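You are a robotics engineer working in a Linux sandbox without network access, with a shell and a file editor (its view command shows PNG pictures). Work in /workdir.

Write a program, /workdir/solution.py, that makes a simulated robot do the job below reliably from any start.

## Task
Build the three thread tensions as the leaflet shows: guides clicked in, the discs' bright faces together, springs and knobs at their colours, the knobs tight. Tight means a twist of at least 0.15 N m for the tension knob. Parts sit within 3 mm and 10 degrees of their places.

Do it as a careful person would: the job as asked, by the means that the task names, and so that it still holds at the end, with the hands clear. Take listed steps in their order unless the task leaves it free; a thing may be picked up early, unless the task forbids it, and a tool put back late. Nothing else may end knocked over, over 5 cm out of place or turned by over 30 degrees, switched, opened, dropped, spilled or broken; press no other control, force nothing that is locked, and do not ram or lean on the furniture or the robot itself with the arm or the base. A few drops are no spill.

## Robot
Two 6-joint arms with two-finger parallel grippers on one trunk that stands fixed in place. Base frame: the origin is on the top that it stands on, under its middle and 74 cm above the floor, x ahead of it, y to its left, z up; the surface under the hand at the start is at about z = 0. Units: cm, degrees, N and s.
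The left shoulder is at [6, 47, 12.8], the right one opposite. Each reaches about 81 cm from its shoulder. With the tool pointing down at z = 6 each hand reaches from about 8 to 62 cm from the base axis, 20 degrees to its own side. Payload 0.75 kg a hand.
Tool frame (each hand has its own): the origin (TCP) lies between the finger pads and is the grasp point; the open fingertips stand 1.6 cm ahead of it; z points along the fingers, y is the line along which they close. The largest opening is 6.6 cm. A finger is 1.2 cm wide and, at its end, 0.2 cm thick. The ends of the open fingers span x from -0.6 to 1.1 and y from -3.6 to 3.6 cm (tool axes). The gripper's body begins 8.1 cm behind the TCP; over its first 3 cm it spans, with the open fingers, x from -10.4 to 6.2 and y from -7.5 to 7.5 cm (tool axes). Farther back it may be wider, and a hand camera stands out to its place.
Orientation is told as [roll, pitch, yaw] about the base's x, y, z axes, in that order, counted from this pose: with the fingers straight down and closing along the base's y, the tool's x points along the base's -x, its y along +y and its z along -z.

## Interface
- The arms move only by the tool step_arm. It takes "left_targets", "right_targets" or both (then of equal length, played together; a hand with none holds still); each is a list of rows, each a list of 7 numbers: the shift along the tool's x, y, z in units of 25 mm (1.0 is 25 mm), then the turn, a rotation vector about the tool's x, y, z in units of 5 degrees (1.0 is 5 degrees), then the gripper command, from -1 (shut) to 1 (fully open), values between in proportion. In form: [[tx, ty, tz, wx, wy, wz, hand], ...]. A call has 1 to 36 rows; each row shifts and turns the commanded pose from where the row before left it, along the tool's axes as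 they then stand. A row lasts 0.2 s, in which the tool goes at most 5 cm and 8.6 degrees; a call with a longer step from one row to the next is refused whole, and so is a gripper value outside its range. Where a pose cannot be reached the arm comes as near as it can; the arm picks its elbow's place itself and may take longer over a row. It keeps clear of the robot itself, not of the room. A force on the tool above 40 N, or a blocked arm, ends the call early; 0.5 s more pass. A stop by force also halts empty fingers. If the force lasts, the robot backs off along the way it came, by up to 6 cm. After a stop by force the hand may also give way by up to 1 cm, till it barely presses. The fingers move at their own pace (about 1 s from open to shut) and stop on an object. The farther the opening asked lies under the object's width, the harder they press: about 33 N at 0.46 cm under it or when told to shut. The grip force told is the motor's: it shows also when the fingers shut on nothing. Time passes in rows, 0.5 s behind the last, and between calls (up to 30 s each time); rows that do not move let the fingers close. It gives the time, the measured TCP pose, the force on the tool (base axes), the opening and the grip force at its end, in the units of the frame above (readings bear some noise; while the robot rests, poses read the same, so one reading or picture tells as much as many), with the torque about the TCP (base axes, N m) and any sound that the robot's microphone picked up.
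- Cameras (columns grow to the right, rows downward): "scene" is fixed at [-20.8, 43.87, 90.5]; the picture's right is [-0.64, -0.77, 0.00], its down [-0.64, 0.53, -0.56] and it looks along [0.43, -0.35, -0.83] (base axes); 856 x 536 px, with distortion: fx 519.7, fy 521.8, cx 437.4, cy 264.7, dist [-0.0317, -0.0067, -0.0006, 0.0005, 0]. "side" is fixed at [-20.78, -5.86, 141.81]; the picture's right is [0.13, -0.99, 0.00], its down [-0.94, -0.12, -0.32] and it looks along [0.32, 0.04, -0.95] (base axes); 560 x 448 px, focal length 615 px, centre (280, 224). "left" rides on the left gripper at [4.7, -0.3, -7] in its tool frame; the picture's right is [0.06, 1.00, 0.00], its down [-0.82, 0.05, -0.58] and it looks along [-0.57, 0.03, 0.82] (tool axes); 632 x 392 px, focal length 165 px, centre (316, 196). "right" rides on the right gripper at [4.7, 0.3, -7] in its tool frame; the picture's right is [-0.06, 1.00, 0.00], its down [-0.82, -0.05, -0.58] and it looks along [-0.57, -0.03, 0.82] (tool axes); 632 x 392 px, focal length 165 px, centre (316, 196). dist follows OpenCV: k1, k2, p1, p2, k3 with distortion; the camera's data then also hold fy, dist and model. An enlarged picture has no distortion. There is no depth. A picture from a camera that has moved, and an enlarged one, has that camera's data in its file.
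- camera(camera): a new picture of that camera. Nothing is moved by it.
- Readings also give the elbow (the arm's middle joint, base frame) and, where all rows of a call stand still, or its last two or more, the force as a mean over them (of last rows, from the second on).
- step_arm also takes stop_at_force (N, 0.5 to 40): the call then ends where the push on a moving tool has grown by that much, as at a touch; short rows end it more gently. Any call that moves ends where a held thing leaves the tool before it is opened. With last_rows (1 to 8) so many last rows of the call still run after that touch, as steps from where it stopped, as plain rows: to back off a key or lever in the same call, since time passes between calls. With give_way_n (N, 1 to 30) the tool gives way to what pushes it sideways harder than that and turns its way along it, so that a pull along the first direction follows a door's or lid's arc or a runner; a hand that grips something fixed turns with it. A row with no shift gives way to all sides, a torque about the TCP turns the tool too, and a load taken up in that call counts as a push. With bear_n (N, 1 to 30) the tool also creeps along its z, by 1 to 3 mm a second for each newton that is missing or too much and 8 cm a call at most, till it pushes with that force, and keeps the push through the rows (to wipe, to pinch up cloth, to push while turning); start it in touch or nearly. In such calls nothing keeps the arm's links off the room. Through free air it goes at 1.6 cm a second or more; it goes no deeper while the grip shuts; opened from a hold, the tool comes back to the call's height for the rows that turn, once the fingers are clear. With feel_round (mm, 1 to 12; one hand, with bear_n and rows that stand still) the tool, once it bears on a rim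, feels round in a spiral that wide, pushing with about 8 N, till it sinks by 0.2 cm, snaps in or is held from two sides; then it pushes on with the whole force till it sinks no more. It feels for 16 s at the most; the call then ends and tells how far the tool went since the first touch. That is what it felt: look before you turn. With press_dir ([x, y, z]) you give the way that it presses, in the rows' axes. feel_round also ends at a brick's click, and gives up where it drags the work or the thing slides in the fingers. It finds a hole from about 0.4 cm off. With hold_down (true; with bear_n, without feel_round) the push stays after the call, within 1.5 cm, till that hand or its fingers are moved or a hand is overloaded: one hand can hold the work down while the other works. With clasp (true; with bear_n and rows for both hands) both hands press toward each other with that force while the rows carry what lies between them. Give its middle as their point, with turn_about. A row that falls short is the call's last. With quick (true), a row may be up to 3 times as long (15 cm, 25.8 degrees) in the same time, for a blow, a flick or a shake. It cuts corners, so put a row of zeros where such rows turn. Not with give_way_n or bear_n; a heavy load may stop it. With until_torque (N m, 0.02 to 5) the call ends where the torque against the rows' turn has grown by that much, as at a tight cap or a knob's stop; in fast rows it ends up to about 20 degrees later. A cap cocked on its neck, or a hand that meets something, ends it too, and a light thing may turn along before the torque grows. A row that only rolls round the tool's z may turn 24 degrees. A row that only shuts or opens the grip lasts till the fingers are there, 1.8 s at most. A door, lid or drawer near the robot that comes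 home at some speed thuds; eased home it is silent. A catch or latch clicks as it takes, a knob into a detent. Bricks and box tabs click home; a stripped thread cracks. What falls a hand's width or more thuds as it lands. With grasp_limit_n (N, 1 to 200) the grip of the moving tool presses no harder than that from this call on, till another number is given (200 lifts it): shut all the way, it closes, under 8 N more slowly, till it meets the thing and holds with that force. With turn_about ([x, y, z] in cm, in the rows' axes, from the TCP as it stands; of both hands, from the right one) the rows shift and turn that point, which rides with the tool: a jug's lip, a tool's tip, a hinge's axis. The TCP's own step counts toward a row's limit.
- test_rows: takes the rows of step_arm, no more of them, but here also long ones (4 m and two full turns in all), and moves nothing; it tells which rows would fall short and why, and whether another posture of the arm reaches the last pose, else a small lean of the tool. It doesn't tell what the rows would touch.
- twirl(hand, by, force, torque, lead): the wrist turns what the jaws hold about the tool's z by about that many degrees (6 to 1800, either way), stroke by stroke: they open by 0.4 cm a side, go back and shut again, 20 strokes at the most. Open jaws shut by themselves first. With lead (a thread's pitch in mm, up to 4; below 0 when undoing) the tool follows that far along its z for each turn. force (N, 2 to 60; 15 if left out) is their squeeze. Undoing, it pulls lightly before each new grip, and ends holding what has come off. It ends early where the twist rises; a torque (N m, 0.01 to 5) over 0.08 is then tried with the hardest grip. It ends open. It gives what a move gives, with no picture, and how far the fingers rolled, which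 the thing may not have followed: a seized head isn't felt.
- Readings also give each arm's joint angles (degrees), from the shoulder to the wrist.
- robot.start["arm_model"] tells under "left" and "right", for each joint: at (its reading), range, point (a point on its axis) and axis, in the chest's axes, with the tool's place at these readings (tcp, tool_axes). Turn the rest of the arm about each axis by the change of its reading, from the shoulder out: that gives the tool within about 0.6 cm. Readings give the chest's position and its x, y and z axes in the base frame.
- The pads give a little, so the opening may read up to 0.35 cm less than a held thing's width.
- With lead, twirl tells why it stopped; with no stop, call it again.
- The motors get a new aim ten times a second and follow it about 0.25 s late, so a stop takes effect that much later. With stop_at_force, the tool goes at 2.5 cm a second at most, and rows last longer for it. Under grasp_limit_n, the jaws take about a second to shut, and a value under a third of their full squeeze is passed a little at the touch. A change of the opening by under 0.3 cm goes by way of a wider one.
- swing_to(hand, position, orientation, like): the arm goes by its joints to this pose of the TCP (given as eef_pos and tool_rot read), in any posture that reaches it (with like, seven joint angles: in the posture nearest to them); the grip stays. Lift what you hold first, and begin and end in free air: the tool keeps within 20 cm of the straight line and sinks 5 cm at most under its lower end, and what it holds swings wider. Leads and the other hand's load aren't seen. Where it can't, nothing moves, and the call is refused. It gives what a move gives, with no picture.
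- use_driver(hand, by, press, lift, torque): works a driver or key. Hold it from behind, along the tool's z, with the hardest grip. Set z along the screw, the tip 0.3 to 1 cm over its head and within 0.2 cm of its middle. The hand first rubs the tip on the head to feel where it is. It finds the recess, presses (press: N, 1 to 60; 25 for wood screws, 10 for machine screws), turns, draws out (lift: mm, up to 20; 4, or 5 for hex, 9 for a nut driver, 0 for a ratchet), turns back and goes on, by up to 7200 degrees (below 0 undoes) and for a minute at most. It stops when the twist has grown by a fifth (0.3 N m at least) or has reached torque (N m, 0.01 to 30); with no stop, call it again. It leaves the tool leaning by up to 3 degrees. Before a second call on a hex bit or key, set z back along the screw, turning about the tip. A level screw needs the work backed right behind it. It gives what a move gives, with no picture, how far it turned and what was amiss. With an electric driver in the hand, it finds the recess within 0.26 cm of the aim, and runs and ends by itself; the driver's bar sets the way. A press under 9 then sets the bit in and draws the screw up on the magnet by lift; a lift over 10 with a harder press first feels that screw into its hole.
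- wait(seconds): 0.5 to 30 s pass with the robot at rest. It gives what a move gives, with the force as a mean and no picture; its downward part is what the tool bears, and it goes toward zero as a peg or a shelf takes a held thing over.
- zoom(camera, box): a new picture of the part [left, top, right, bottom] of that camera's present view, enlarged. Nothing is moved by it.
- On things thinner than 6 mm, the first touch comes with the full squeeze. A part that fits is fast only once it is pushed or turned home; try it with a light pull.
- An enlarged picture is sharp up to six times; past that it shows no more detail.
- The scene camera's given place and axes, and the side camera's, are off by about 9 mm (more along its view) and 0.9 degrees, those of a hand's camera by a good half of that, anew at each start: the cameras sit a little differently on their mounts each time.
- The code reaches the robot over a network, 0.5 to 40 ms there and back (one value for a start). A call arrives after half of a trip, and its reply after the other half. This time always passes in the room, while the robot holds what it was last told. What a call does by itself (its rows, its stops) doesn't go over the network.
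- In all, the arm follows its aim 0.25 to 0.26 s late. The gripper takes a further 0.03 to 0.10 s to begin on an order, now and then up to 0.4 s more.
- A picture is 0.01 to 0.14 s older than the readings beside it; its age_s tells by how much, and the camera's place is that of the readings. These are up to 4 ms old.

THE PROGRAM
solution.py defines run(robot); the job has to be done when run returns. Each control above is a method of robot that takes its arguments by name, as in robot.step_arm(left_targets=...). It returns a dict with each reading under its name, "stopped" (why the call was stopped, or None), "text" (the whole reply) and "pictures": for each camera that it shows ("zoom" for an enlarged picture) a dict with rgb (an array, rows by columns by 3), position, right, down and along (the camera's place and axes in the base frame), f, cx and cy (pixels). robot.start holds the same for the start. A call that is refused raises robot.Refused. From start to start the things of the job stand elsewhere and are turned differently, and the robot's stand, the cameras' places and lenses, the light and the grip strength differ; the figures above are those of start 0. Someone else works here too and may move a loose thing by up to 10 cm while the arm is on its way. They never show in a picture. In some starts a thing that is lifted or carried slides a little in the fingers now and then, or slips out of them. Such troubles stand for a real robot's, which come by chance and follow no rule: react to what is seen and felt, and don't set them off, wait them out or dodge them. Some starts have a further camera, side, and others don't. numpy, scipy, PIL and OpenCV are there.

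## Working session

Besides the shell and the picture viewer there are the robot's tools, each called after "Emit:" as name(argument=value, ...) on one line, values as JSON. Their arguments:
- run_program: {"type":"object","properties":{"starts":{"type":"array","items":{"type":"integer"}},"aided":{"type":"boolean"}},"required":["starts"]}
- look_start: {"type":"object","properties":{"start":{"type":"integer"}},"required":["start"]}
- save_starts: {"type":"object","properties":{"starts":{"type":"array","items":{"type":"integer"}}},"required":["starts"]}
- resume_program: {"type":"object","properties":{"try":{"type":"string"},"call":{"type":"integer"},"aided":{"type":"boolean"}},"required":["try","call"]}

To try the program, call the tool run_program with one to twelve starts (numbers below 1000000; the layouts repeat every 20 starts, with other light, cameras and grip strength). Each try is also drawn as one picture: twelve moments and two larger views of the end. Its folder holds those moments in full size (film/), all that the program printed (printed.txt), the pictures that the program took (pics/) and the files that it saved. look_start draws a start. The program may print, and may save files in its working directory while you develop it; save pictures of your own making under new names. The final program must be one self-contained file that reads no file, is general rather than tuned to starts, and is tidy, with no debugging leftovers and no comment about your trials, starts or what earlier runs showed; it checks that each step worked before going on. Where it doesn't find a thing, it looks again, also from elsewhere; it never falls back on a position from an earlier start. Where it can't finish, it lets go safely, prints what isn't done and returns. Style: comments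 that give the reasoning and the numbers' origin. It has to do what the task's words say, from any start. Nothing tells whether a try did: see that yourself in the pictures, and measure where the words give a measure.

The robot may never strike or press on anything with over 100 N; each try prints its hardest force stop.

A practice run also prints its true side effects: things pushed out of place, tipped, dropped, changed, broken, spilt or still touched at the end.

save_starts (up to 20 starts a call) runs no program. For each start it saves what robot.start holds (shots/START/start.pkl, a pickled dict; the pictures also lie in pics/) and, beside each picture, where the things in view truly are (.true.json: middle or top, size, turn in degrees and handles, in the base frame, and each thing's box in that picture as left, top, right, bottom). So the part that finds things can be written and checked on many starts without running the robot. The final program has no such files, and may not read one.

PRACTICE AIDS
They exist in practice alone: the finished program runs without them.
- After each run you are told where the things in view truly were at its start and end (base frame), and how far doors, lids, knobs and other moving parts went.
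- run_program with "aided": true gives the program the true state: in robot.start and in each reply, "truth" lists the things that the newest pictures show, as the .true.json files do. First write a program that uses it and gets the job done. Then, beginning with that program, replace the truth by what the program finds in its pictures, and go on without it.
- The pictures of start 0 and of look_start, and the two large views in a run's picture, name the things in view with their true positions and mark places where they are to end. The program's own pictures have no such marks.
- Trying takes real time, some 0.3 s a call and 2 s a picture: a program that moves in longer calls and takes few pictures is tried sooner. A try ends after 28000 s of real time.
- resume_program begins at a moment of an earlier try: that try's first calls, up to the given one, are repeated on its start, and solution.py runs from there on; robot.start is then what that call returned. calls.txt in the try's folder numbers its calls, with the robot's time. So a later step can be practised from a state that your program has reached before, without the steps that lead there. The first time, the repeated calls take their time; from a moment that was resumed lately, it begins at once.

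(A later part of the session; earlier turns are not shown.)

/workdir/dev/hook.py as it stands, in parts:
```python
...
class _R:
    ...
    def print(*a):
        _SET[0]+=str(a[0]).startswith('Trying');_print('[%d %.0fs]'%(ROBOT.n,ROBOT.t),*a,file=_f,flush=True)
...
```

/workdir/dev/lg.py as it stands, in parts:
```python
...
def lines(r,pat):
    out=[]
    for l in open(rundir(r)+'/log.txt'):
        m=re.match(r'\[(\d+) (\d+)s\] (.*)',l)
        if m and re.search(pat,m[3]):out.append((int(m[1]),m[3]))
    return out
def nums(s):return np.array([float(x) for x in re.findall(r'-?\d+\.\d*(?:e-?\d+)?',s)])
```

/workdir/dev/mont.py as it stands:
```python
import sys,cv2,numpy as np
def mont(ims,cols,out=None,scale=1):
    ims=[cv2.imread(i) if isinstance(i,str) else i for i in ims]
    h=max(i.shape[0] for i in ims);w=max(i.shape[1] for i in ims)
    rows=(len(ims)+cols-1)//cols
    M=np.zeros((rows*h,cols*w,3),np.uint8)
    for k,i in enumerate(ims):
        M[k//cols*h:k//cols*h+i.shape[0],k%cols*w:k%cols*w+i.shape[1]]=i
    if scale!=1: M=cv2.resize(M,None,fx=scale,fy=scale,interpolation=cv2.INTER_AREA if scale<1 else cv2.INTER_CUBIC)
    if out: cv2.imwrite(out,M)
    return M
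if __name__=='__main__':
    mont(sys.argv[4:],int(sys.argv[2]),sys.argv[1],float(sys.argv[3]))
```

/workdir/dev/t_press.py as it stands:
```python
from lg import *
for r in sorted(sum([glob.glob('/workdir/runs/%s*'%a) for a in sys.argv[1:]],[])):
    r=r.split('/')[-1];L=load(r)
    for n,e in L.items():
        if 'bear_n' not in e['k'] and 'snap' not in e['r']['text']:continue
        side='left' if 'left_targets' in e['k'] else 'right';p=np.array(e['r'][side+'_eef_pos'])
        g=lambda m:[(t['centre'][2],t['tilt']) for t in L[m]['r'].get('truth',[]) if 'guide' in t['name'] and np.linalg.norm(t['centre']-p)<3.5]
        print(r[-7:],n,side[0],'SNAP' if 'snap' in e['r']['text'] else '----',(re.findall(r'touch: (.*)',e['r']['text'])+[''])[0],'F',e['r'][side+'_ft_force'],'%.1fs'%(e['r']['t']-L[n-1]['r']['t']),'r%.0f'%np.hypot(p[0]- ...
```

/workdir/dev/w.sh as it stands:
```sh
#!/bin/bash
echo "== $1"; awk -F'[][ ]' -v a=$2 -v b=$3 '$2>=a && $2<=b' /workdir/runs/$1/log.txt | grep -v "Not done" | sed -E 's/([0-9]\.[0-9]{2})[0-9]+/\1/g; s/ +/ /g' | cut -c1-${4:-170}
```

Emit:
run_program(starts=[124,112,113,114,115,116,117,118,119,121,129,131], aided=true)

```text
start 124: the program ran to its end; ended at 1426 s after 708 calls; force stops 0; side effects: none; picture: runs/023_start124/film.png
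truly, at the start (base frame, cm): tension disc middle [26.5, 6.5, 2.3], turned -90.0 degrees; tension disc middle [33.0, 6.5, 2.3], turned -90.0 degrees; spring seat middle [39.5, 6.5, 2.5], turned -90.0 degrees; tension spring middle [39.5, -31.3, 2.9], turned -90.0 degrees; tension disc middle [26.5, 12.3, 2.3], turned -90.0 degrees; tension disc middle [33.0, 12.3, 2.3], turned -90.0 degrees; spring seat middle [39.5, 12.3, 2.5], turned -90.0 degrees; tension spring middle [39.5, -37.1, 2.9], turned -90.0 degrees; tension disc middle [26.5, 18.1, 2.3], turned -90.0 degrees; tension disc middle [33.0, 18.1, 2.3], turned -90.0 degrees; spring seat middle [39.5, 18.1, 2.5], turned -90.0 degrees; tension spring middle [39.5, -25.5, 2.9], turned -90.0 degrees; tension knob middle [28.6, -42.9, 1.1], turned -138.0 degrees; thread guide middle [22.2, -19.6, 2.8], turned -161.0 degrees; tension knob middle [29.6, -25.3, 2.4], turned 63.0 degrees; thread guide middle [16.6, -29.2, 1.5], turned 3.0 degrees
truly, at the end (base frame, cm): tension disc middle [30.1, -2.4, 4.4], turned -59.0 degrees; tension disc middle [30.1, -2.4, 4.7], turned -54.0 degrees; spring seat middle [30.1, -2.5, 5.3], turned -85.0 degrees; tension spring middle [30.1, -2.5, 6.4], turned -75.0 degrees; tension disc middle [30.1, -9.5, 4.4], turned -108.0 degrees; tension disc middle [30.2, -9.4, 4.7], turned -129.0 degrees; spring seat middle [30.1, -9.4, 5.3], turned -96.0 degrees; tension spring middle [30.1, -9.4, 6.4], turned -60.0 degrees; tension disc middle [30.2, -16.5, 4.4], turned -120.0 degrees; tension disc middle [30.2, -16.5, 4.7], turned -120.0 degrees; spring seat middle [30.2, -16.5, 5.3], turned -126.0 degrees; tension spring middle [30.2, -16.4, 6.4], turned -69.0 degrees; tension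 knob middle [30.1, -2.5, 8.3], turned 68.0 degrees; thread guide middle [33.9, -2.5, 4.5], turned 90.0 degrees; tension knob middle [30.1, -9.5, 8.3], turned 150.0 degrees; thread guide middle [33.9, -9.5, 4.5], turned 90.0 degrees

start 112: the program ran to its end; ended at 1428 s after 682 calls; force stops 0; side effects: none; picture: runs/023_start112/film.png
truly, at the start (base frame, cm): tension disc middle [11.5, 11.5, 2.3], turned -90.0 degrees; tension disc middle [18.0, 11.5, 2.3], turned -90.0 degrees; spring seat middle [24.5, 11.5, 2.5], turned -90.0 degrees; tension spring middle [24.5, -26.3, 2.9], turned -90.0 degrees; tension disc middle [11.5, 17.3, 2.3], turned -90.0 degrees; tension disc middle [18.0, 17.3, 2.3], turned -90.0 degrees; spring seat middle [24.5, 17.3, 2.5], turned -90.0 degrees; tension spring middle [24.5, -32.1, 2.9], turned -90.0 degrees; tension disc middle [11.5, 23.1, 2.3], turned -90.0 degrees; tension disc middle [18.0, 23.1, 2.3], turned -90.0 degrees; spring seat middle [24.5, 23.1, 2.5], turned -90.0 degrees; tension spring middle [24.5, -20.5, 2.9], turned -90.0 degrees; tension knob middle [18.4, -38.3, 1.1], turned 26.0 degrees; thread guide middle [6.0, -17.4, 1.5], turned -157.0 degrees; tension knob middle [17.5, -20.5, 2.4], turned -90.0 degrees; thread guide middle [12.7, -22.7, 2.8], turned -104.0 degrees
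truly, at the end (base frame, cm): tension disc middle [15.2, 2.5, 4.4], turned -42.0 degrees; tension disc middle [15.2, 2.5, 4.7], turned -79.0 degrees; spring seat middle [15.2, 2.5, 5.3], turned -70.0 degrees; tension spring middle [15.2, 2.6, 6.4], turned -61.0 degrees; tension disc middle [15.2, -4.5, 4.4], turned -75.0 degrees; tension disc middle [15.2, -4.5, 4.7], turned -81.0 degrees; spring seat middle [15.2, -4.5, 5.3], turned -76.0 degrees; tension spring middle [15.2, -4.4, 6.4], turned -42.0 degrees; tension disc middle [15.2, -11.4, 4.4], turned -102.0 degrees; tension disc middle [15.2, -11.5, 4.7], turned -127.0 degrees; spring seat middle [15.2, -11.5, 5.3], turned -116.0 degrees; tension spring middle [15.1, -11.4, 6.4], turned -71.0 degrees; tension knob middle [15.2, 2.5, 8.3], turned 79.0 degrees; thread guide middle [19.0, 2.5, 4.5], turned -90.0 degrees; tension knob middle [15.2, -4.5, 8.3], turned 8.0 degrees; thread guide middle [19.0, -4.5, 4.5], turned -90.0 degrees

start 113: the program ran to its end; ended at 1337 s after 661 calls; force stops 0; side effects: none; picture: runs/023_start113/film.png
truly, at the start (base frame, cm): tension disc middle [11.5, 21.5, 2.3], turned -90.0 degrees; tension disc middle [18.0, 21.5, 2.3], turned -90.0 degrees; spring seat middle [24.5, 21.5, 2.5], turned -90.0 degrees; tension spring middle [24.5, -16.3, 2.9], turned -90.0 degrees; tension disc middle [11.5, 27.3, 2.3], turned -90.0 degrees; tension disc middle [18.0, 27.3, 2.3], turned -90.0 degrees; spring seat middle [24.5, 27.3, 2.5], turned -90.0 degrees; tension spring middle [24.5, -22.1, 2.9], turned -90.0 degrees; tension disc middle [11.5, 33.1, 2.3], turned -90.0 degrees; tension disc middle [18.0, 33.1, 2.3], turned -90.0 degrees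; spring seat middle [24.5, 33.1, 2.5], turned -90.0 degrees; tension spring middle [24.5, -10.5, 2.9], turned -90.0 degrees; tension knob middle [17.5, -22.1, 2.4], turned -90.0 degrees; thread guide middle [1.1, -10.3, 1.5], turned 142.0 degrees; tension knob middle [17.2, -9.7, 2.4], turned 83.0 degrees; thread guide middle [6.3, -14.1, 1.5], turned 66.0 degrees
truly, at the end (base frame, cm): tension disc middle [15.2, 12.4, 4.4], turned -46.0 degrees; tension disc middle [15.2, 12.5, 4.7], turned -103.0 degrees; spring seat middle [15.2, 12.4, 5.3], turned -118.0 degrees; tension spring middle [15.1, 12.4, 6.4], turned -77.0 degrees; tension disc middle [15.2, 5.5, 4.4], turned -72.0 degrees; tension disc middle [15.2, 5.5, 4.7], turned -112.0 degrees; spring seat middle [15.2, 5.5, 5.3], turned -117.0 degrees; tension spring middle [15.1, 5.4, 6.4], turned -63.0 degrees; tension disc middle [15.2, -1.5, 4.4], turned -25.0 degrees; tension disc middle [15.2, -1.5, 4.7], turned -71.0 degrees; spring seat middle [15.2, -1.5, 5.3], turned -135.0 degrees; tension spring middle [15.2, -1.4, 6.4], turned -69.0 degrees; tension knob middle [15.2, 12.5, 8.3], turned -64.0 degrees; thread guide middle [19.0, 12.5, 4.5], turned 90.0 degrees; tension knob middle [15.2, 5.5, 8.3], turned -169.0 degrees; thread guide middle [19.0, 5.5, 4.5], turned 90.0 degrees

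start 114: the program ran to its end; ended at 1334 s after 676 calls; force stops 0; side effects: none; picture: runs/023_start114/film.png
truly, at the start (base frame, cm): tension disc middle [16.5, 16.5, 2.3], turned -90.0 degrees; tension disc middle [23.0, 16.5, 2.3], turned -90.0 degrees; spring seat middle [29.5, 16.5, 2.5], turned -90.0 degrees; tension spring middle [29.5, -21.3, 2.9], turned -90.0 degrees; tension disc middle [16.5, 22.3, 2.3], turned -90.0 degrees; tension disc middle [23.0, 22.3, 2.3], turned -90.0 degrees; spring seat middle [29.5, 22.3, 2.5], turned -90.0 degrees; tension spring middle [29.5, -27.1, 2.9], turned -90.0 degrees; tension disc middle [16.5, 28.1, 2.3], turned -90.0 degrees; tension disc middle [23.0, 28.1, 2.3], turned -90.0 degrees; spring seat middle [29.5, 28.1, 2.5], turned -90.0 degrees; tension spring middle [29.5, -15.5, 2.9], turned -90.0 degrees; tension knob middle [20.9, -36.2, 1.1], turned -64.0 degrees; thread guide middle [12.8, -19.1, 2.8], turned 162.0 degrees; tension knob middle [22.5, -15.5, 2.4], turned -90.0 degrees; thread guide middle [6.3, -24.6, 1.5], turned 12.0 degrees
truly, at the end (base frame, cm): tension disc middle [20.1, 7.5, 4.4], turned -58.0 degrees; tension disc middle [20.1, 7.5, 4.7], turned -89.0 degrees; spring seat middle [20.1, 7.5, 5.3], turned -83.0 degrees; tension spring middle [20.1, 7.4, 6.4], turned -59.0 degrees; tension disc middle [20.1, 0.5, 4.4], turned -90.0 degrees; tension disc middle [20.1, 0.5, 4.7], turned -84.0 degrees; spring seat middle [20.1, 0.5, 5.3], turned -110.0 degrees; tension spring middle [20.1, 0.6, 6.4], turned -60.0 degrees; tension disc middle [20.1, -6.5, 4.4], turned -106.0 degrees; tension disc middle [20.2, -6.5, 4.7], turned -126.0 degrees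; spring seat middle [20.1, -6.5, 5.3], turned -127.0 degrees; tension spring middle [20.2, -6.5, 6.4], turned -64.0 degrees; tension knob middle [20.1, 7.5, 8.3], turned 71.0 degrees; thread guide middle [23.9, 7.5, 4.5], turned 90.0 degrees; tension knob middle [20.1, 0.5, 8.3], turned -30.0 degrees; thread guide middle [23.9, 0.5, 4.5], turned 90.0 degrees

start 115: the program ran to its end; ended at 1428 s after 703 calls; force stops 0; side effects: none; picture: runs/023_start115/film.png
truly, at the start (base frame, cm): tension disc middle [11.5, 16.5, 2.3], turned -90.0 degrees; tension disc middle [18.0, 16.5, 2.3], turned -90.0 degrees; spring seat middle [24.5, 16.5, 2.5], turned -90.0 degrees; tension spring middle [24.5, -21.3, 2.9], turned -90.0 degrees; tension disc middle [11.5, 22.3, 2.3], turned -90.0 degrees; tension disc middle [18.0, 22.3, 2.3], turned -90.0 degrees; spring seat middle [24.5, 22.3, 2.5], turned -90.0 degrees; tension spring middle [24.5, -27.1, 2.9], turned -90.0 degrees; tension disc middle [11.5, 28.1, 2.3], turned -90.0 degrees; tension disc middle [18.0, 28.1, 2.3], turned -90.0 degrees; spring seat middle [24.5, 28.1, 2.5], turned -90.0 degrees; tension spring middle [24.5, -15.5, 2.9], turned -90.0 degrees; tension knob middle [22.8, -31.8, 1.8], turned 67.0 degrees; thread guide middle [7.8, -15.0, 2.8], turned 149.0 degrees; tension knob middle [17.5, -15.5, 2.4], turned -90.0 degrees; thread guide middle [10.0, -18.7, 2.8], turned -147.0 degrees
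truly, at the end (base frame, cm): tension disc middle [15.0, 7.4, 4.4], turned -35.0 degrees; tension disc middle [15.1, 0.4, 4.7], turned -47.0 degrees; spring seat middle [15.1, 7.4, 5.3], turned -57.0 degrees; tension spring middle [15.0, 7.3, 6.4], turned -62.0 degrees; tension disc middle [15.1, 0.4, 4.4], turned -74.0 degrees; tension disc middle [15.1, -6.6, 4.7], turned -72.0 degrees; spring seat middle [15.1, 0.4, 5.3], turned -105.0 degrees; tension spring middle [15.1, 0.4, 6.4], turned -60.0 degrees; tension disc middle [15.1, -6.6, 4.4], turned -48.0 degrees; tension disc middle [15.1, 7.4, 4.7], turned -116.0 degrees; spring seat middle [15.1, -6.6, 5.3], turned -108.0 degrees; tension spring middle [15.1, -6.6, 6.4], turned -73.0 degrees; tension knob middle [15.1, 7.4, 8.3], turned 130.0 degrees; thread guide middle [18.9, 7.4, 4.5], turned 90.0 degrees; tension knob middle [15.1, 0.4, 8.3], turned -96.0 degrees; thread guide middle [18.9, 0.4, 4.5], turned 90.0 degrees

start 116: the program ran to its end; ended at 1413 s after 670 calls; force stops 0; side effects: none; picture: runs/023_start116/film.png
truly, at the start (base frame, cm): tension disc middle [26.5, 21.5, 2.3], turned -90.0 degrees; tension disc middle [33.0, 21.5, 2.3], turned -90.0 degrees; spring seat middle [39.5, 21.5, 2.5], turned -90.0 degrees; tension spring middle [39.5, -16.3, 2.9], turned -90.0 degrees; tension disc middle [26.5, 27.3, 2.3], turned -90.0 degrees; tension disc middle [33.0, 27.3, 2.3], turned -90.0 degrees; spring seat middle [39.5, 27.3, 2.5], turned -90.0 degrees; tension spring middle [39.5, -22.1, 2.9], turned -90.0 degrees; tension disc middle [26.5, 33.1, 2.3], turned -90.0 degrees; tension disc middle [33.0, 33.1, 2.3], turned -90.0 degrees; spring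 seat middle [39.5, 33.1, 2.5], turned -90.0 degrees; tension spring middle [39.5, -10.5, 2.9], turned -90.0 degrees; tension knob middle [32.5, -31.9, 1.1], turned -99.0 degrees; thread guide middle [22.6, -11.9, 2.8], turned -135.0 degrees; tension knob middle [32.5, -10.5, 2.4], turned -90.0 degrees; thread guide middle [19.7, -19.9, 1.5], turned 165.0 degrees
truly, at the end (base frame, cm): tension disc middle [30.2, 12.5, 4.4], turned -60.0 degrees; tension disc middle [30.2, 12.5, 4.7], turned -99.0 degrees; spring seat middle [30.3, 12.5, 5.3], turned -109.0 degrees; tension spring middle [30.3, 12.6, 6.4], turned -179.0 degrees; tension disc middle [30.2, 5.5, 4.4], turned -90.0 degrees; tension disc middle [30.2, 5.5, 4.7], turned -106.0 degrees; spring seat middle [30.2, 5.5, 5.3], turned -122.0 degrees; tension spring middle [30.1, 5.4, 6.4], turned -17.0 degrees; tension disc middle [30.1, -1.5, 4.4], turned -120.0 degrees; tension disc middle [30.1, -1.5, 4.7], turned -129.0 degrees; spring seat middle [30.1, -1.5, 5.3], turned -129.0 degrees; tension spring middle [30.1, -1.5, 6.4], turned -84.0 degrees; tension knob middle [30.2, 12.5, 8.3], turned -30.0 degrees; thread guide middle [34.0, 12.5, 4.5], turned -90.0 degrees; tension knob middle [30.2, 5.5, 8.3], turned -85.0 degrees; thread guide middle [34.0, 5.5, 4.5], turned 89.0 degrees

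start 117: the program ran to its end; ended at 1383 s after 660 calls; force stops 0; side effects: none; picture: runs/023_start117/film.png
truly, at the start (base frame, cm): tension disc middle [21.5, 21.5, 2.3], turned -90.0 degrees; tension disc middle [28.0, 21.5, 2.3], turned -90.0 degrees; spring seat middle [34.5, 21.5, 2.5], turned -90.0 degrees; tension spring middle [34.5, -16.3, 2.9], turned -90.0 degrees; tension disc middle [21.5, 27.3, 2.3], turned -90.0 degrees; tension disc middle [28.0, 27.3, 2.3], turned -90.0 degrees; spring seat middle [34.5, 27.3, 2.5], turned -90.0 degrees; tension spring middle [34.5, -22.1, 2.9], turned -90.0 degrees; tension disc middle [21.5, 33.1, 2.3], turned -90.0 degrees; tension disc middle [28.0, 33.1, 2.3], turned -90.0 degrees; spring seat middle [34.5, 33.1, 2.5], turned -90.0 degrees; tension spring middle [34.5, -10.5, 2.9], turned -90.0 degrees; tension knob middle [27.5, -22.1, 2.4], turned -90.0 degrees; thread guide middle [12.2, -10.0, 1.5], turned -106.0 degrees; tension knob middle [25.6, -8.9, 2.4], turned 2.0 degrees; thread guide middle [13.3, -16.2, 1.5], turned 142.0 degrees
truly, at the end (base frame, cm): tension disc middle [25.2, 12.5, 4.4], turned -60.0 degrees; tension disc middle [25.2, 12.5, 4.7], turned -100.0 degrees; spring seat middle [25.2, 12.5, 5.3], turned -122.0 degrees; tension spring middle [25.1, 12.5, 6.4], turned -117.0 degrees; tension disc middle [25.2, 5.5, 4.4], turned -88.0 degrees; tension disc middle [25.2, 5.5, 4.7], turned -112.0 degrees; spring seat middle [25.2, 5.5, 5.3], turned -119.0 degrees; tension spring middle [25.2, 5.4, 6.4], turned -29.0 degrees; tension disc middle [25.2, -1.5, 4.4], turned -116.0 degrees; tension disc middle [25.2, -1.5, 4.7], turned -129.0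 degrees; spring seat middle [25.2, -1.5, 5.3], turned -143.0 degrees; tension spring middle [25.1, -1.6, 6.4], turned -82.0 degrees; tension knob middle [25.2, 12.5, 8.3], turned -8.0 degrees; thread guide middle [29.0, 12.5, 4.5], turned -90.0 degrees; tension knob middle [25.2, 5.5, 8.3], turned 84.0 degrees; thread guide middle [29.0, 5.5, 4.5], turned 89.0 degrees

start 118: the program ran to its end; ended at 1333 s after 672 calls; force stops 0; side effects: none; picture: runs/023_start118/film.png
truly, at the start (base frame, cm): tension disc middle [21.5, 11.5, 2.3], turned -90.0 degrees; tension disc middle [28.0, 11.5, 2.3], turned -90.0 degrees; spring seat middle [34.5, 11.5, 2.5], turned -90.0 degrees; tension spring middle [34.5, -26.3, 2.9], turned -90.0 degrees; tension disc middle [21.5, 17.3, 2.3], turned -90.0 degrees; tension disc middle [28.0, 17.3, 2.3], turned -90.0 degrees; spring seat middle [34.5, 17.3, 2.5], turned -90.0 degrees; tension spring middle [34.5, -32.1, 2.9], turned -90.0 degrees; tension disc middle [21.5, 23.1, 2.3], turned -90.0 degrees; tension disc middle [28.0, 23.1, 2.3], turned -90.0 degrees; spring seat middle [34.5, 23.1, 2.5], turned -90.0 degrees; tension spring middle [34.5, -20.5, 2.9], turned -90.0 degrees; tension knob middle [25.5, -40.5, 1.1], turned -120.0 degrees; thread guide middle [14.1, -20.4, 0.4], turned -116.0 degrees; tension knob middle [29.9, -21.1, 2.4], turned 150.0 degrees; thread guide middle [15.5, -28.0, 1.5], turned 124.0 degrees
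truly, at the end (base frame, cm): tension disc middle [25.2, 2.5, 4.4], turned -60.0 degrees; tension disc middle [25.2, 2.5, 4.7], turned -67.0 degrees; spring seat middle [25.2, 2.5, 5.3], turned -74.0 degrees; tension spring middle [25.2, 2.6, 6.4], turned -76.0 degrees; tension disc middle [25.2, -4.5, 4.4], turned -87.0 degrees; tension disc middle [25.2, -4.5, 4.7], turned -96.0 degrees; spring seat middle [25.2, -4.5, 5.3], turned -120.0 degrees; tension spring middle [25.2, -4.5, 6.4], turned -46.0 degrees; tension disc middle [25.2, -11.5, 4.4], turned -149.0 degrees; tension disc middle [25.2, -11.5, 4.7], turned -149.0 degrees; spring seat middle [25.2, -11.5, 5.3], turned -121.0 degrees; tension spring middle [25.3, -11.5, 6.4], turned -63.0 degrees; tension knob middle [25.2, 2.5, 8.3], turned 61.0 degrees; thread guide middle [29.0, -11.5, 4.5], turned -90.0 degrees; tension knob middle [25.2, -4.5, 8.3], turned -90.0 degrees; thread guide middle [29.0, 2.5, 4.5], turned 90.0 degrees

start 119: the program ran to its end; ended at 2201 s after 769 calls; force stops 0; side effects: none; picture: runs/023_start119/film.png
truly, at the start (base frame, cm): tension disc middle [11.5, 21.5, 2.3], turned -90.0 degrees; tension disc middle [18.0, 21.5, 2.3], turned -90.0 degrees; spring seat middle [24.5, 21.5, 2.5], turned -90.0 degrees; tension spring middle [24.5, -16.3, 2.9], turned -90.0 degrees; tension disc middle [11.5, 27.3, 2.3], turned -90.0 degrees; tension disc middle [18.0, 27.3, 2.3], turned -90.0 degrees; spring seat middle [24.5, 27.3, 2.5], turned -90.0 degrees; tension spring middle [24.5, -22.1, 2.9], turned -90.0 degrees; tension disc middle [11.5, 33.1, 2.3], turned -90.0 degrees; tension disc middle [18.0, 33.1, 2.3], turned -90.0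 degrees; spring seat middle [24.5, 33.1, 2.5], turned -90.0 degrees; tension spring middle [24.5, -10.5, 2.9], turned -90.0 degrees; tension knob middle [13.1, -28.3, 1.1], turned -25.0 degrees; thread guide middle [2.7, -12.5, 1.5], turned -12.0 degrees; tension knob middle [19.5, -10.7, 2.4], turned 127.0 degrees; thread guide middle [8.7, -17.7, 2.8], turned -121.0 degrees
truly, at the end (base frame, cm): tension disc middle [15.2, 12.5, 4.5], turned -44.0 degrees; tension disc middle [15.2, 12.5, 4.8], turned -82.0 degrees; spring seat middle [15.2, 12.5, 5.3], turned -86.0 degrees; tension spring middle [15.2, 12.5, 6.5], turned -74.0 degrees; tension disc middle [15.2, 5.5, 4.5], turned -61.0 degrees; tension disc middle [15.2, 5.5, 4.8], turned -78.0 degrees; spring seat middle [15.2, 5.5, 5.3], turned -108.0 degrees; tension spring middle [12.6, 6.4, 4.6], turned -111.0 degrees; tension disc middle [15.2, -1.5, 4.5], turned -45.0 degrees; tension disc middle [15.2, -1.5, 4.8], turned -81.0 degrees; spring seat middle [15.2, -1.5, 5.3], turned -129.0 degrees; tension spring middle [24.5, -10.5, 2.9], turned -90.0 degrees; tension knob middle [13.1, -28.3, 1.1], turned -25.0 degrees; thread guide middle [19.0, 12.5, 4.5], turned -90.0 degrees; tension knob middle [19.5, -10.7, 2.4], turned 127.0 degrees; thread guide middle [19.0, 5.5, 4.5], turned 90.0 degrees
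ution.py", line 2017, in new
    pre=self.q.copy();r=old(self,*a,**k);after(self,r,pre,a,k);return r
                        ~~~^^^^^^^^^^^^^
  File "solution.py", line 1128, in follow
    if not self.play(rows, **options):
           ~~~~~~~~~^^^^^^^^^^^^^^^^^
  File "solution.py", line 1412, in play
    done = super().play(rows, **options)
  File "solution.py", line 1095, in play
    self.take(self.robot.step_arm(**targets, **options))
              ~~~~~~~~~~~~~~~~~~~^^^^^^^^^^^^^^^^^^^^^^
  File "solution.py", line 2024, in g
    if s.t>DEV_T or _SET[0]>DEV_SETBACKS:raise RuntimeError('dev cap')
                                         ^^^^^^^^^^^^^^^^^^^^^^^^^^^^^
RuntimeError: dev cap

start 121: the program ran to its end; ended at 1353 s after 678 calls; force stops 0; side effects: none; picture: runs/023_start121/film.png
truly, at the start (base frame, cm): tension disc middle [21.5, 11.5, 2.3], turned -90.0 degrees; tension disc middle [28.0, 11.5, 2.3], turned -90.0 degrees; spring seat middle [34.5, 11.5, 2.5], turned -90.0 degrees; tension spring middle [34.5, -26.3, 2.9], turned -90.0 degrees; tension disc middle [21.5, 17.3, 2.3], turned -90.0 degrees; tension disc middle [28.0, 17.3, 2.3], turned -90.0 degrees; spring seat middle [34.5, 17.3, 2.5], turned -90.0 degrees; tension spring middle [34.5, -32.1, 2.9], turned -90.0 degrees; tension disc middle [21.5, 23.1, 2.3], turned -90.0 degrees; tension disc middle [28.0, 23.1, 2.3], turned -90.0 degrees; spring seat middle [34.5, 23.1, 2.5], turned -90.0 degrees; tension spring middle [34.5, -20.5, 2.9], turned -90.0 degrees; tension knob middle [27.3, -36.7, 1.8], turned -119.0 degrees; thread guide middle [15.1, -18.3, 1.5], turned 165.0 degrees; tension knob middle [27.5, -20.5, 2.4], turned -90.0 degrees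; thread guide middle [23.3, -23.9, 2.8], turned -112.0 degrees
truly, at the end (base frame, cm): tension disc middle [25.2, 2.5, 4.4], turned -60.0 degrees; tension disc middle [25.2, 2.5, 4.7], turned -123.0 degrees; spring seat middle [25.2, 2.5, 5.3], turned -82.0 degrees; tension spring middle [25.2, 2.4, 6.4], turned -76.0 degrees; tension disc middle [25.2, -4.5, 4.4], turned -106.0 degrees; tension disc middle [25.2, -4.5, 4.7], turned -108.0 degrees; spring seat middle [25.2, -4.5, 5.3], turned -109.0 degrees; tension spring middle [25.1, -4.5, 6.4], turned -34.0 degrees; tension disc middle [25.2, -11.5, 4.4], turned -101.0 degrees; tension disc middle [25.2, -11.5, 4.7], turned -149.0 degrees; spring seat middle [25.2, -11.4, 5.3], turned -126.0 degrees; tension spring middle [25.1, -11.5, 6.4], turned -69.0 degrees; tension knob middle [25.2, 2.5, 8.3], turned 153.0 degrees; thread guide middle [29.0, 2.5, 4.5], turned 90.0 degrees; tension knob middle [25.2, -4.5, 8.3], turned 11.0 degrees; thread guide middle [29.0, -4.5, 4.5], turned -91.0 degrees

start 129: the program ran to its end; ended at 1450 s after 705 calls; force stops 0; side effects: none; picture: runs/023_start129/film.png
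truly, at the start (base frame, cm): tension disc middle [11.5, 16.5, 2.3], turned -90.0 degrees; tension disc middle [18.0, 16.5, 2.3], turned -90.0 degrees; spring seat middle [24.5, 16.5, 2.5], turned -90.0 degrees; tension spring middle [24.5, -21.3, 2.9], turned -90.0 degrees; tension disc middle [11.5, 22.3, 2.3], turned -90.0 degrees; tension disc middle [18.0, 22.3, 2.3], turned -90.0 degrees; spring seat middle [24.5, 22.3, 2.5], turned -90.0 degrees; tension spring middle [24.5, -27.1, 2.9], turned -90.0 degrees; tension disc middle [11.5, 28.1, 2.3], turned -90.0 degrees; tension disc middle [18.0, 28.1, 2.3], turned -90.0 degrees; spring seat middle [24.5, 28.1, 2.5], turned -90.0 degrees; tension spring middle [24.5, -15.5, 2.9], turned -90.0 degrees; tension knob middle [15.0, -31.9, 1.7], turned 155.0 degrees; thread guide middle [2.7, -12.3, 1.5], turned -89.0 degrees; tension knob middle [16.8, -16.6, 2.4], turned 6.0 degrees; thread guide middle [8.3, -23.5, 2.8], turned 107.0 degrees
truly, at the end (base frame, cm): tension disc middle [15.2, 7.6, 4.4], turned -46.0 degrees; tension disc middle [15.2, 7.6, 4.7], turned -55.0 degrees; spring seat middle [15.2, 7.5, 5.3], turned -105.0 degrees; tension spring middle [15.2, 7.5, 6.4], turned -62.0 degrees; tension disc middle [15.2, 0.6, 4.4], turned -74.0 degrees; tension disc middle [15.2, 0.6, 4.7], turned -85.0 degrees; spring seat middle [15.2, 0.5, 5.3], turned -122.0 degrees; tension spring middle [15.2, 0.6, 6.4], turned -57.0 degrees; tension disc middle [15.2, -6.5, 4.4], turned -59.0 degrees; tension disc middle [15.2, -6.5, 4.7], turned -80.0 degrees; spring seat middle [15.2, -6.5, 5.3], turned -98.0 degrees; tension spring middle [15.3, -6.5, 6.4], turned -78.0 degrees; tension knob middle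 [15.2, 7.5, 8.3], turned -52.0 degrees; thread guide middle [19.0, 7.5, 4.5], turned -90.0 degrees; tension knob middle [15.2, 0.5, 8.3], turned 39.0 degrees; thread guide middle [19.0, 0.5, 4.5], turned 90.0 degrees

start 131: the program ran to its end; ended at 1785 s after 929 calls; force stops 0; side effects: none; picture: runs/023_start131/film.png
truly, at the start (base frame, cm): tension disc middle [11.5, 21.5, 2.3], turned -90.0 degrees; tension disc middle [18.0, 21.5, 2.3], turned -90.0 degrees; spring seat middle [24.5, 21.5, 2.5], turned -90.0 degrees; tension spring middle [24.5, -16.3, 2.9], turned -90.0 degrees; tension disc middle [11.5, 27.3, 2.3], turned -90.0 degrees; tension disc middle [18.0, 27.3, 2.3], turned -90.0 degrees; spring seat middle [24.5, 27.3, 2.5], turned -90.0 degrees; tension spring middle [24.5, -22.1, 2.9], turned -90.0 degrees; tension disc middle [11.5, 33.1, 2.3], turned -90.0 degrees; tension disc middle [18.0, 33.1, 2.3], turned -90.0 degrees; spring seat middle [24.5, 33.1, 2.5], turned -90.0 degrees; tension spring middle [24.5, -10.5, 2.9], turned -90.0 degrees; tension knob middle [19.3, -25.1, 2.4], turned 82.0 degrees; thread guide middle [3.7, -12.2, 1.5], turned -1.0 degrees; tension knob middle [17.5, -10.5, 2.4], turned -90.0 degrees; thread guide middle [3.7, -13.7, 0.4], turned 120.0 degrees
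truly, at the end (base frame, cm): tension disc middle [15.1, 12.5, 4.4], turned -30.0 degrees; tension disc middle [15.1, 12.5, 4.7], turned -123.0 degrees; spring seat middle [15.1, 12.5, 5.3], turned -77.0 degrees; tension spring middle [15.1, 12.4, 6.4], turned -62.0 degrees; tension disc middle [15.2, 5.5, 4.4], turned -74.0 degrees; tension disc middle [15.1, 5.5, 4.7], turned -109.0 degrees; spring seat middle [15.1, 5.5, 5.3], turned -122.0 degrees; tension spring middle [15.1, 5.4, 6.4], turned -59.0 degrees; tension disc middle [15.1, -1.5, 4.4], turned -43.0 degrees; tension disc middle [15.1, -1.5, 4.7], turned -77.0 degrees; spring seat middle [15.1, -1.5, 5.3], turned -117.0 degrees; tension spring middle [15.0, -1.5, 6.4], turned -61.0 degrees; tension knob middle [15.2, 12.5, 8.3], turned 126.0 degrees; thread guide middle [19.0, 12.5, 4.5], turned 90.0 degrees; tension knob middle [15.1, 5.5, 8.3], turned 26.0 degrees; thread guide middle [18.9, -1.5, 4.5], turned -90.0 degrees
```

```bash
cd /workdir; for d in runs/023_*; do echo "== $d"; grep -h "Trying\|Giving\|built\.\|Error" $d/log.txt; done; python3 dev/t_press.py 023 | awk '{print $1,$4}' | sort | uniq -c | tr '\n' ';'
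```

```text
== runs/023_start112
[424 752s] Trying again: the yellow knob sits askew in the fingers.
[449 808s] Trying again: the yellow knob does not lie as it did.
[682 1428s] The three tensions are built.
== runs/023_start113
[661 1337s] The three tensions are built.
== runs/023_start114
[676 1334s] The three tensions are built.
== runs/023_start115
[703 1428s] The three tensions are built.
== runs/023_start116
[670 1413s] The three tensions are built.
== runs/023_start117
[660 1383s] The three tensions are built.
== runs/023_start118
[672 1333s] The three tensions are built.
== runs/023_start119
[407 735s] Trying again: the green spring is not seen at its place.
[500 1101s] Trying again: no green spring is to be seen on the table.
[601 1522s] Trying again: no green spring is to be seen on the table.
[708 1963s] Trying again: no green spring is to be seen on the table.
    if s.t>DEV_T or _SET[0]>DEV_SETBACKS:raise RuntimeError('dev cap')
RuntimeError: dev cap
== runs/023_start121
[678 1353s] The three tensions are built.
== runs/023_start124
[708 1426s] The three tensions are built.
== runs/023_start129
[705 1450s] The three tensions are built.
== runs/023_start131
[70 190s] Trying again: the bright guide sits askew in the fingers.
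[849 1633s] Trying again: the red knob does not get tight.
[929 1785s] The three tensions are built.
      3 tart112 SNAP;      3 tart113 SNAP;      3 tart114 SNAP;      3 tart115 SNAP;      3 tart116 SNAP;      1 tart117 ----;      3 tart117 SNAP;      3 tart118 SNAP;      3 tart119 SNAP;      1 tart121 ----;      3 tart121 SNAP;      3 tart124 SNAP;      3 tart129 SNAP;      3 tart131 SNAP;
```

```bash
cd /workdir; bash dev/w.sh 023_start119 372 440 150; python3 dev/lg.py 023_start119 4 .55 378-425
```

```text
== 023_start119
[374 684s] inspected green spring [ 9.34 -27.6 2.85] 0.73 [ 9.29 -27.58 2.85] 0.76
[374 684s] plan green spring [ 9.29 -27.58 2.85] [-0. -0. 1.] 0.76 right [ 0. 0. -1.] None
[377 687s] hover green spring [-0.03 -0.04 -0. -0.26 0.04 -0.26] 0.83
[379 691s] at grip [ 0.02 0.05 0.02 -0.05 -0.13 0.13]
[380 692s] gripped 1.32 1.36 [ 0.01 0.04 0.02 -0.05 -0.14 0.13]
[384 701s] hold [ 0.26 -0. 1.17] [-0. -0.01 0.02 0.05 -0.59 0.01] 0.74
[384 701s] slid [ -0.36 -0. 0.12 0.19 -31.8 0.07] 0.85
[387 704s] hold [-0.1 -0. 1.29] [-0.03 0.01 0.01 0.06 -0.07 0.14] 0.77
[387 704s] slid [ 0.31 -0.02 -0.02 0.2 30.74 0.05] 0.80
[395 714s] enter -0.04 [-0. 0.08 -0.05 0.43 0.03 -0.1 ]
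[396 716s] enter -0.27 [-0.19 0.08 -0.28 0.45 0.25 0.25]
[397 719s] enter -0.58 [-0.47 -0.01 -0.59 -0.03 0.27 0.52]
[398 721s] lowered 0.58 [-0.78 0.22 0.58 0.26 0.46 0.6 ]
[399 722s] lowered 0.24 [-0.82 0.03 0.25 -0.06 0.4 0.76]
[404 730s] built? green spring [0. 0. 0. 0. 0. 0. 0. 0. 0. 0. 0. 0.]
[407 735s] built? green spring [0. 0. 0. 0. 0. 0. 0. 0. 0. 0. 0. 0.]
[407 735s] Trying again: the green spring is not seen at its place.
[412 739s] built? green spring [0. 0. 0. 0. 0. 0. 0. 0. 0. 0. 0. 0.]
[415 746s] built? green spring [0. 0. 0. 0. 0. 0. 0. 0. 0. 0. 0. 0.]
```

View /workdir/view/m1.jpg

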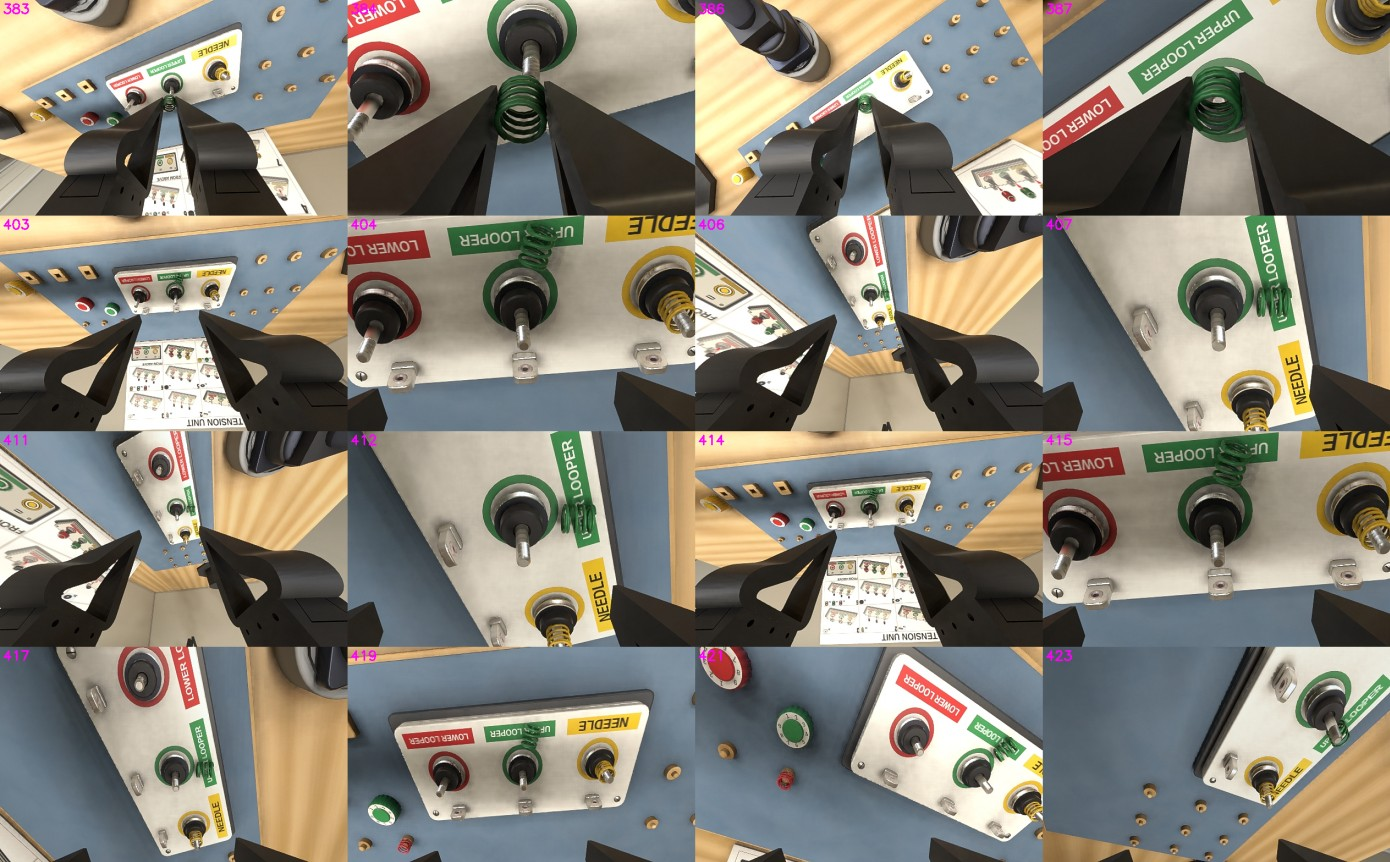

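```bash
cd /workdir; cat > dev/t_slid.py <<'E'
from lg import *
import collections
low=collections.defaultdict(list);ent=collections.defaultdict(list);sl=collections.defaultdict(list)
for d in [d for a in sys.argv[1:] for d in sorted(glob.glob('/workdir/runs/%s_*'%a))]:
    r=d[14:];kind=None
    for n,s in lines(r,'.'):
        if s.startswith('plan'):kind=s.split()[2]
        if s.startswith('hold'):m=nums(s)[-1]
        if s.startswith('slid'):
            x=nums(s);sl[kind].append((x[-1]-m,x[0],x[2],x[4],m,r,n))
        if s.startswith('lowered'):x=nums(s);low[kind].append((np.hypot(x[1],x[2]),r,n))
        if s.startswith('enter'):
            x=nums(s)
            if x[0]<-.3:ent[kind].append((np.hypot(x[1],x[2]),r,n))
for name,D in(('lowered',low),('entered',ent)):
    for k,v in D.items():
        v.sort(reverse=True);print(name,k,len(v),'p50 %.2f p95 %.2f'%tuple(np.percentile([a[0] for a in v],[50,95])),['%.2f %s@%d'%(a,r.replace('_start','/'),n) for a,r,n in v[:6]])
for k,v in sl.items():
    if k=='guide':continue
    print(k,len(v))
    for a in sorted(v,reverse=True):
        if a[0]>.06:print('   gain %.2f x %.2f z %.2f swing %.0f m %.2f %s@%d'%a)
E
cd dev; python3 t_slid.py 011 012 013 021 023; cd ..; bash dev/w.sh 023_start112 405 455 150;  bash dev/w.sh 023_start131 700 930 110 | grep -v "slid\|at grip"
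```

```text
lowered disc 270 p50 0.07 p95 0.16 ['0.25 023/124@288', '0.20 013/44@302', '0.19 021/103@284', '0.19 021/102@293', '0.19 021/102@295', '0.19 021/102@294']
lowered seat 133 p50 0.05 p95 0.11 ['0.20 023/124@397', '0.11 023/124@372', '0.11 021/108@285', '0.11 023/124@371', '0.11 023/131@387', '0.11 023/112@335']
lowered spring 108 p50 0.08 p95 0.15 ['0.82 023/119@399', '0.81 023/119@398', '0.19 021/103@432', '0.18 011/10@478', '0.15 023/117@395', '0.15 021/106@465']
entered disc 226 p50 0.06 p95 0.13 ['0.22 021/106@311', '0.17 021/102@292', '0.16 023/124@287', '0.14 023/117@214', '0.14 023/112@261', '0.14 021/110@239']
entered seat 110 p50 0.05 p95 0.10 ['0.12 021/108@284', '0.12 021/106@334', '0.11 011/7@375', '0.11 011/7@411', '0.10 023/124@344', '0.10 023/113@301']
entered spring 104 p50 0.07 p95 0.15 ['0.47 023/119@397', '0.28 021/109@393', '0.19 021/109@422', '0.18 023/129@406', '0.18 023/131@455', '0.15 023/117@394']
entered guide 52 p50 0.06 p95 0.13 ['0.20 023/115@129', '0.15 021/106@124', '0.13 013/40@98', '0.13 013/58@175', '0.12 013/46@113', '0.12 021/103@70']
entered knob 104 p50 0.04 p95 0.08 ['0.11 011/7@540', '0.08 023/117@455', '0.08 021/109@646', '0.08 013/56@428', '0.08 021/109@474', '0.08 021/109@547']
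disc 232
   gain 0.12 x -0.14 z 0.10 swing 1 m 0.71 011_start1@177
seat 112
   gain 0.50 x 0.20 z 0.42 swing -1 m 0.41 013_start58@384
   gain 0.14 x 0.14 z -0.33 swing 1 m 0.68 013_start44@320
   gain 0.11 x 0.01 z 0.21 swing 3 m 0.71 023_start116@273
   gain 0.07 x -0.40 z 0.62 swing -9 m 0.78 021_start100@360
   gain 0.06 x -0.42 z 0.62 swing -6 m 0.77 021_start100@340
   gain 0.06 x -0.00 z -0.01 swing 3 m 0.72 021_start107@323
   gain 0.06 x -0.01 z 0.02 swing 3 m 0.71 021_start107@297
spring 111
   gain 0.28 x 0.03 z -0.14 swing -23 m 0.59 021_start109@416
   gain 0.20 x -0.22 z 0.10 swing -1 m 0.63 023_start121@415
   gain 0.19 x -0.22 z 0.11 swing -2 m 0.62 021_start111@373
   gain 0.12 x -0.06 z -0.10 swing -23 m 0.74 021_start109@383
   gain 0.11 x -0.36 z 0.12 swing -32 m 0.74 023_start119@384
   gain 0.11 x -0.15 z 0.07 swing -3 m 0.73 021_start103@365
   gain 0.10 x -0.09 z 0.14 swing -2 m 0.66 021_start100@384
   gain 0.09 x -0.27 z 0.07 swing -24 m 0.73 021_start103@397
   gain 0.09 x -0.13 z 0.18 swing -8 m 0.73 013_start58@429
   gain 0.09 x 0.02 z 0.11 swing -3 m 0.75 021_start103@447
   gain 0.08 x -0.18 z 0.13 swing -3 m 0.79 023_start116@373
   gain 0.08 x -0.12 z 0.03 swing -4 m 0.74 021_start106@404
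   gain 0.08 x -0.14 z 0.06 swing -3 m 0.72 013_start63@347
   gain 0.08 x 0.17 z 0.28 swing 3 m 0.76 021_start103@429
   gain 0.08 x -0.23 z 0.31 swing -6 m 0.79 021_start101@424
   gain 0.07 x -0.09 z 0.03 swing -3 m 0.74 013_start40@388
   gain 0.07 x -0.37 z 0.19 swing -29 m 0.78 021_start107@398
   gain 0.07 x -0.05 z -0.03 swing -9 m 0.80 023_start131@504
   gain 0.07 x -0.07 z 0.01 swing -2 m 0.75 021_start102@387
   gain 0.07 x -0.16 z 0.18 swing -2 m 0.67 013_start40@368
   gain 0.07 x -0.21 z 0.23 swing -2 m 0.66 021_start107@369
   gain 0.07 x -0.12 z 0.02 swing -3 m 0.78 013_start40@411
   gain 0.07 x -0.12 z 0.08 swing -3 m 0.76 021_start108@354
   gain 0.07 x -0.06 z 0.06 swing -3 m 0.72 013_start56@359
   gain 0.06 x -0.13 z 0.11 swing -8 m 0.76 013_start58@412
   gain 0.06 x -0.10 z 0.12 swing -2 m 0.69 021_start110@375
   gain 0.06 x -0.06 z 0.08 swing -2 m 0.77 023_start131@446
   gain 0.06 x -0.18 z 0.18 swing -5 m 0.76 021_start105@414
   gain 0.06 x -0.04 z 0.03 swing -7 m 0.77 023_start118@443
   gain 0.06 x -0.34 z 0.12 swing -26 m 0.78 013_start11@366
   gain 0.06 x -0.07 z 0.09 swing -2 m 0.75 013_start11@348
   gain 0.06 x -0.22 z 0.26 swing -22 m 0.71 013_start59@354
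   gain 0.06 x -0.24 z -0.05 swing -25 m 0.75 023_start115@429
knob 137
   gain 0.75 x 0.36 z 0.12 swing -19 m 0.09 013_start49@436
   gain 0.36 x -0.03 z 0.47 swing -0 m 0.41 013_start42@422
   gain 0.31 x -0.07 z 0.42 swing -1 m 0.42 023_start113@515
   gain 0.30 x -0.05 z 0.36 swing -1 m 0.48 023_start116@534
   gain 0.27 x -0.07 z 0.43 swing -0 m 0.51 013_start56@496
   gain 0.20 x 0.01 z 0.28 swing -0 m 0.57 021_start105@575
   gain 0.15 x -0.38 z 0.18 swing -23 m 0.67 023_start112@424
   gain 0.13 x 0.00 z 0.18 swing -1 m 0.83 021_start109@445
   gain 0.08 x 0.03 z 0.05 swing 8 m 0.89 021_start103@475
   gain 0.06 x -0.13 z 0.01 swing -7 m 0.79 012_start9@57
   gain 0.06 x 0.16 z 0.17 swing 14 m 0.86 023_start112@429
== 023_start112
[407 721s] enter -0.44 [ 0. 0.07 -0.44 0.02 0.09 0.06]
[408 723s] lowered 0.19 [ 0.02 0.13 0.2 0.07 0.05 -0.01]
[413 730s] built? red spring [0. 0. 0. 0. 0. 0. 0. 0.13 0.3 0.39 0.45 0.44]
[413 730s] plan yellow knob [ 3.24 -33.81 1.1 ] [-0. 0. 1.] 0.87 right [-0.14 -0.1 -0.98] None
[416 736s] hover yellow knob [-0.04 0.04 -0. 0.12 -0.17 0.21] 0.90
[418 740s] at grip [-0.05 -0.06 -0.09 0.07 0.16 0.13]
[419 741s] gripped 2.89 2.96 [-0.05 -0.06 -0.09 0.07 0.16 0.13]
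[424 752s] hold [0.22 0. 1.05] [ 0. -0.01 0.07 0.06 -0.57 0.08] 0.66
[424 752s] slid [ -0.38 -0.02 0.18 -0.21 -23.1 -0.07] 0.81
[424 752s] Trying again: the yellow knob sits askew in the fingers.
[429 765s] hold [-0.17 -0.02 1.23] [ 0.03 0. 0.03 -0.01 0.3 0.05] 0.86
[429 765s] slid [ 0.16 0. 0.17 0.25 13.6 0.14] 0.92
[433 771s] set down [ 0.08 0.13 0.34 0.58 -0.24 0.12]
[440 783s] built? yellow knob [0. 0. 0. 0. 0.]
[443 789s] built? yellow knob [ 0. 0. -0.03 -0.01 0.01]
[443 789s] plan yellow knob [8.85 5.8 2.4 ] [-0. -0. 1.] 0.88 left [ 0. 0. -1.] None
[449 808s] hover yellow knob [0. 0. 0. 0. 0. 0.] -0.00
[449 808s] Trying again: the yellow knob does not lie as it did.
[454 815s] built? yellow knob [0. 0. 0. 0. 0.]
== 023_start131
[704 1406s] stroke 11 259.23 -0.00 0.07 2.87
[709 1420s] tighten 27.56 0.27 2.89
[710 1421s] tighten 29.74 0.37 2.89
[711 1422s] tighten 33.87 0.34 2.89
[712 1423s] tighten 37.83 0.34 2.89
[713 1423s] tighten 41.79 0.34 2.9
[714 1424s] tighten 45.81 0.40 2.89
[714 1424s] stroke 12 182.33 -0.09 0.40 2.89
[720 1432s] built? green knob [0.2 0.22 0.32 0.76 0.81]
[720 1432s] plan red knob [ 3.8 -22.01 2.4 ] [-0. -0. 1.] 0.91 right [ 0. 0. -1.] None
[723 1437s] hover red knob [ 0. -0.03 -0.01 0.04 0.02 -1.49] 0.89
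[728 1444s] gripped 2.87 2.96 [ 0. -0.09 -0.01 0.03 -0.19 -0.02]
[732 1451s] hold [0.21 0. 1.14] [ 0.01 -0.01 0.03 -0.22 0.34 -0.09] 0.76
[736 1456s] enter -0.45 [ 0.02 -0.01 -0.46 -0.09 -0.12 -0.05]
[737 1466s] stroke 0 179.90 0.51 0.11 2.87
[743 1476s] stroke 1 50.17 0.49 0.15 2.9
[748 1484s] stroke 2 49.99 0.39 0.11 2.86
[753 1491s] stroke 3 50.34 0.45 0.01 2.87
[758 1498s] stroke 4 50.22 0.36 0.09 2.84
[764 1508s] stroke 5 50.20 0.54 0.18 2.89
[771 1518s] stroke 6 49.96 0.50 0.11 2.88
[777 1526s] stroke 7 50.36 0.35 0.14 2.86
[782 1534s] stroke 8 50.08 0.38 0.12 2.9
[787 1542s] stroke 9 40.41 0.41 0.11 2.86
[792 1549s] stroke 10 50.37 0.32 0.11 2.87
[797 1557s] stroke 11 50.21 0.37 0.05 2.87
[803 1566s] stroke 12 50.41 0.24 0.03 2.85
[809 1575s] stroke 13 50.25 0.31 0.09 2.89
[814 1581s] stroke 14 50.30 0.24 0.08 2.86
[821 1592s] stroke 15 50.34 0.37 0.04 2.89
[827 1602s] stroke 16 49.93 0.38 0.16 2.89
[832 1609s] stroke 17 50.46 0.31 0.03 2.87
[838 1618s] stroke 18 40.21 0.29 0.07 2.89
[843 1626s] stroke 19 50.20 0.28 0.16 2.89
[849 1633s] Trying again: the red knob does not get tight.
[855 1639s] built? red knob [0.28 0.6 0.85 0.86 0.86]
[861 1659s] hover red knob [ 0.06 -0.04 0.01 -0.08 0.04 1.54] 0.84
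[868 1668s] gripped 2.88 2.96 [-0.05 0.02 -0.05 -0.19 0.07 -0.04]
[869 1672s] stroke 0 69.57 0.14 0.11 2.88
[874 1686s] stroke 1 199.57 0.13 0.14 2.85
[879 1699s] stroke 2 199.96 0.07 0.13 2.86
[885 1717s] stroke 3 199.58 0.17 0.01 2.85
[890 1730s] stroke 4 259.54 0.02 0.14 2.89
[897 1738s] stroke 5 39.81 0.06 0.08 2.89
[903 1747s] stroke 6 39.74 0.07 0.12 2.91
[910 1757s] stroke 7 39.86 -0.07 0.12 2.89
[916 1764s] tighten -100.89 0.26 2.84
[917 1765s] tighten -103.52 0.29 2.84
[918 1766s] tighten -107.22 0.35 2.84
[919 1767s] tighten -111.32 0.38 2.84
[920 1767s] tighten -115.51 0.38 2.85
[921 1768s] tighten -119.21 0.43 2.85
[921 1768s] stroke 8 35.89 0.08 0.43 2.85
[927 1775s] built? red knob [0.33 0.36 0.34 0.85 0.85]
[929 1785s] The three tensions are built.
[929 1785s] real time 4095 cpu 110
```

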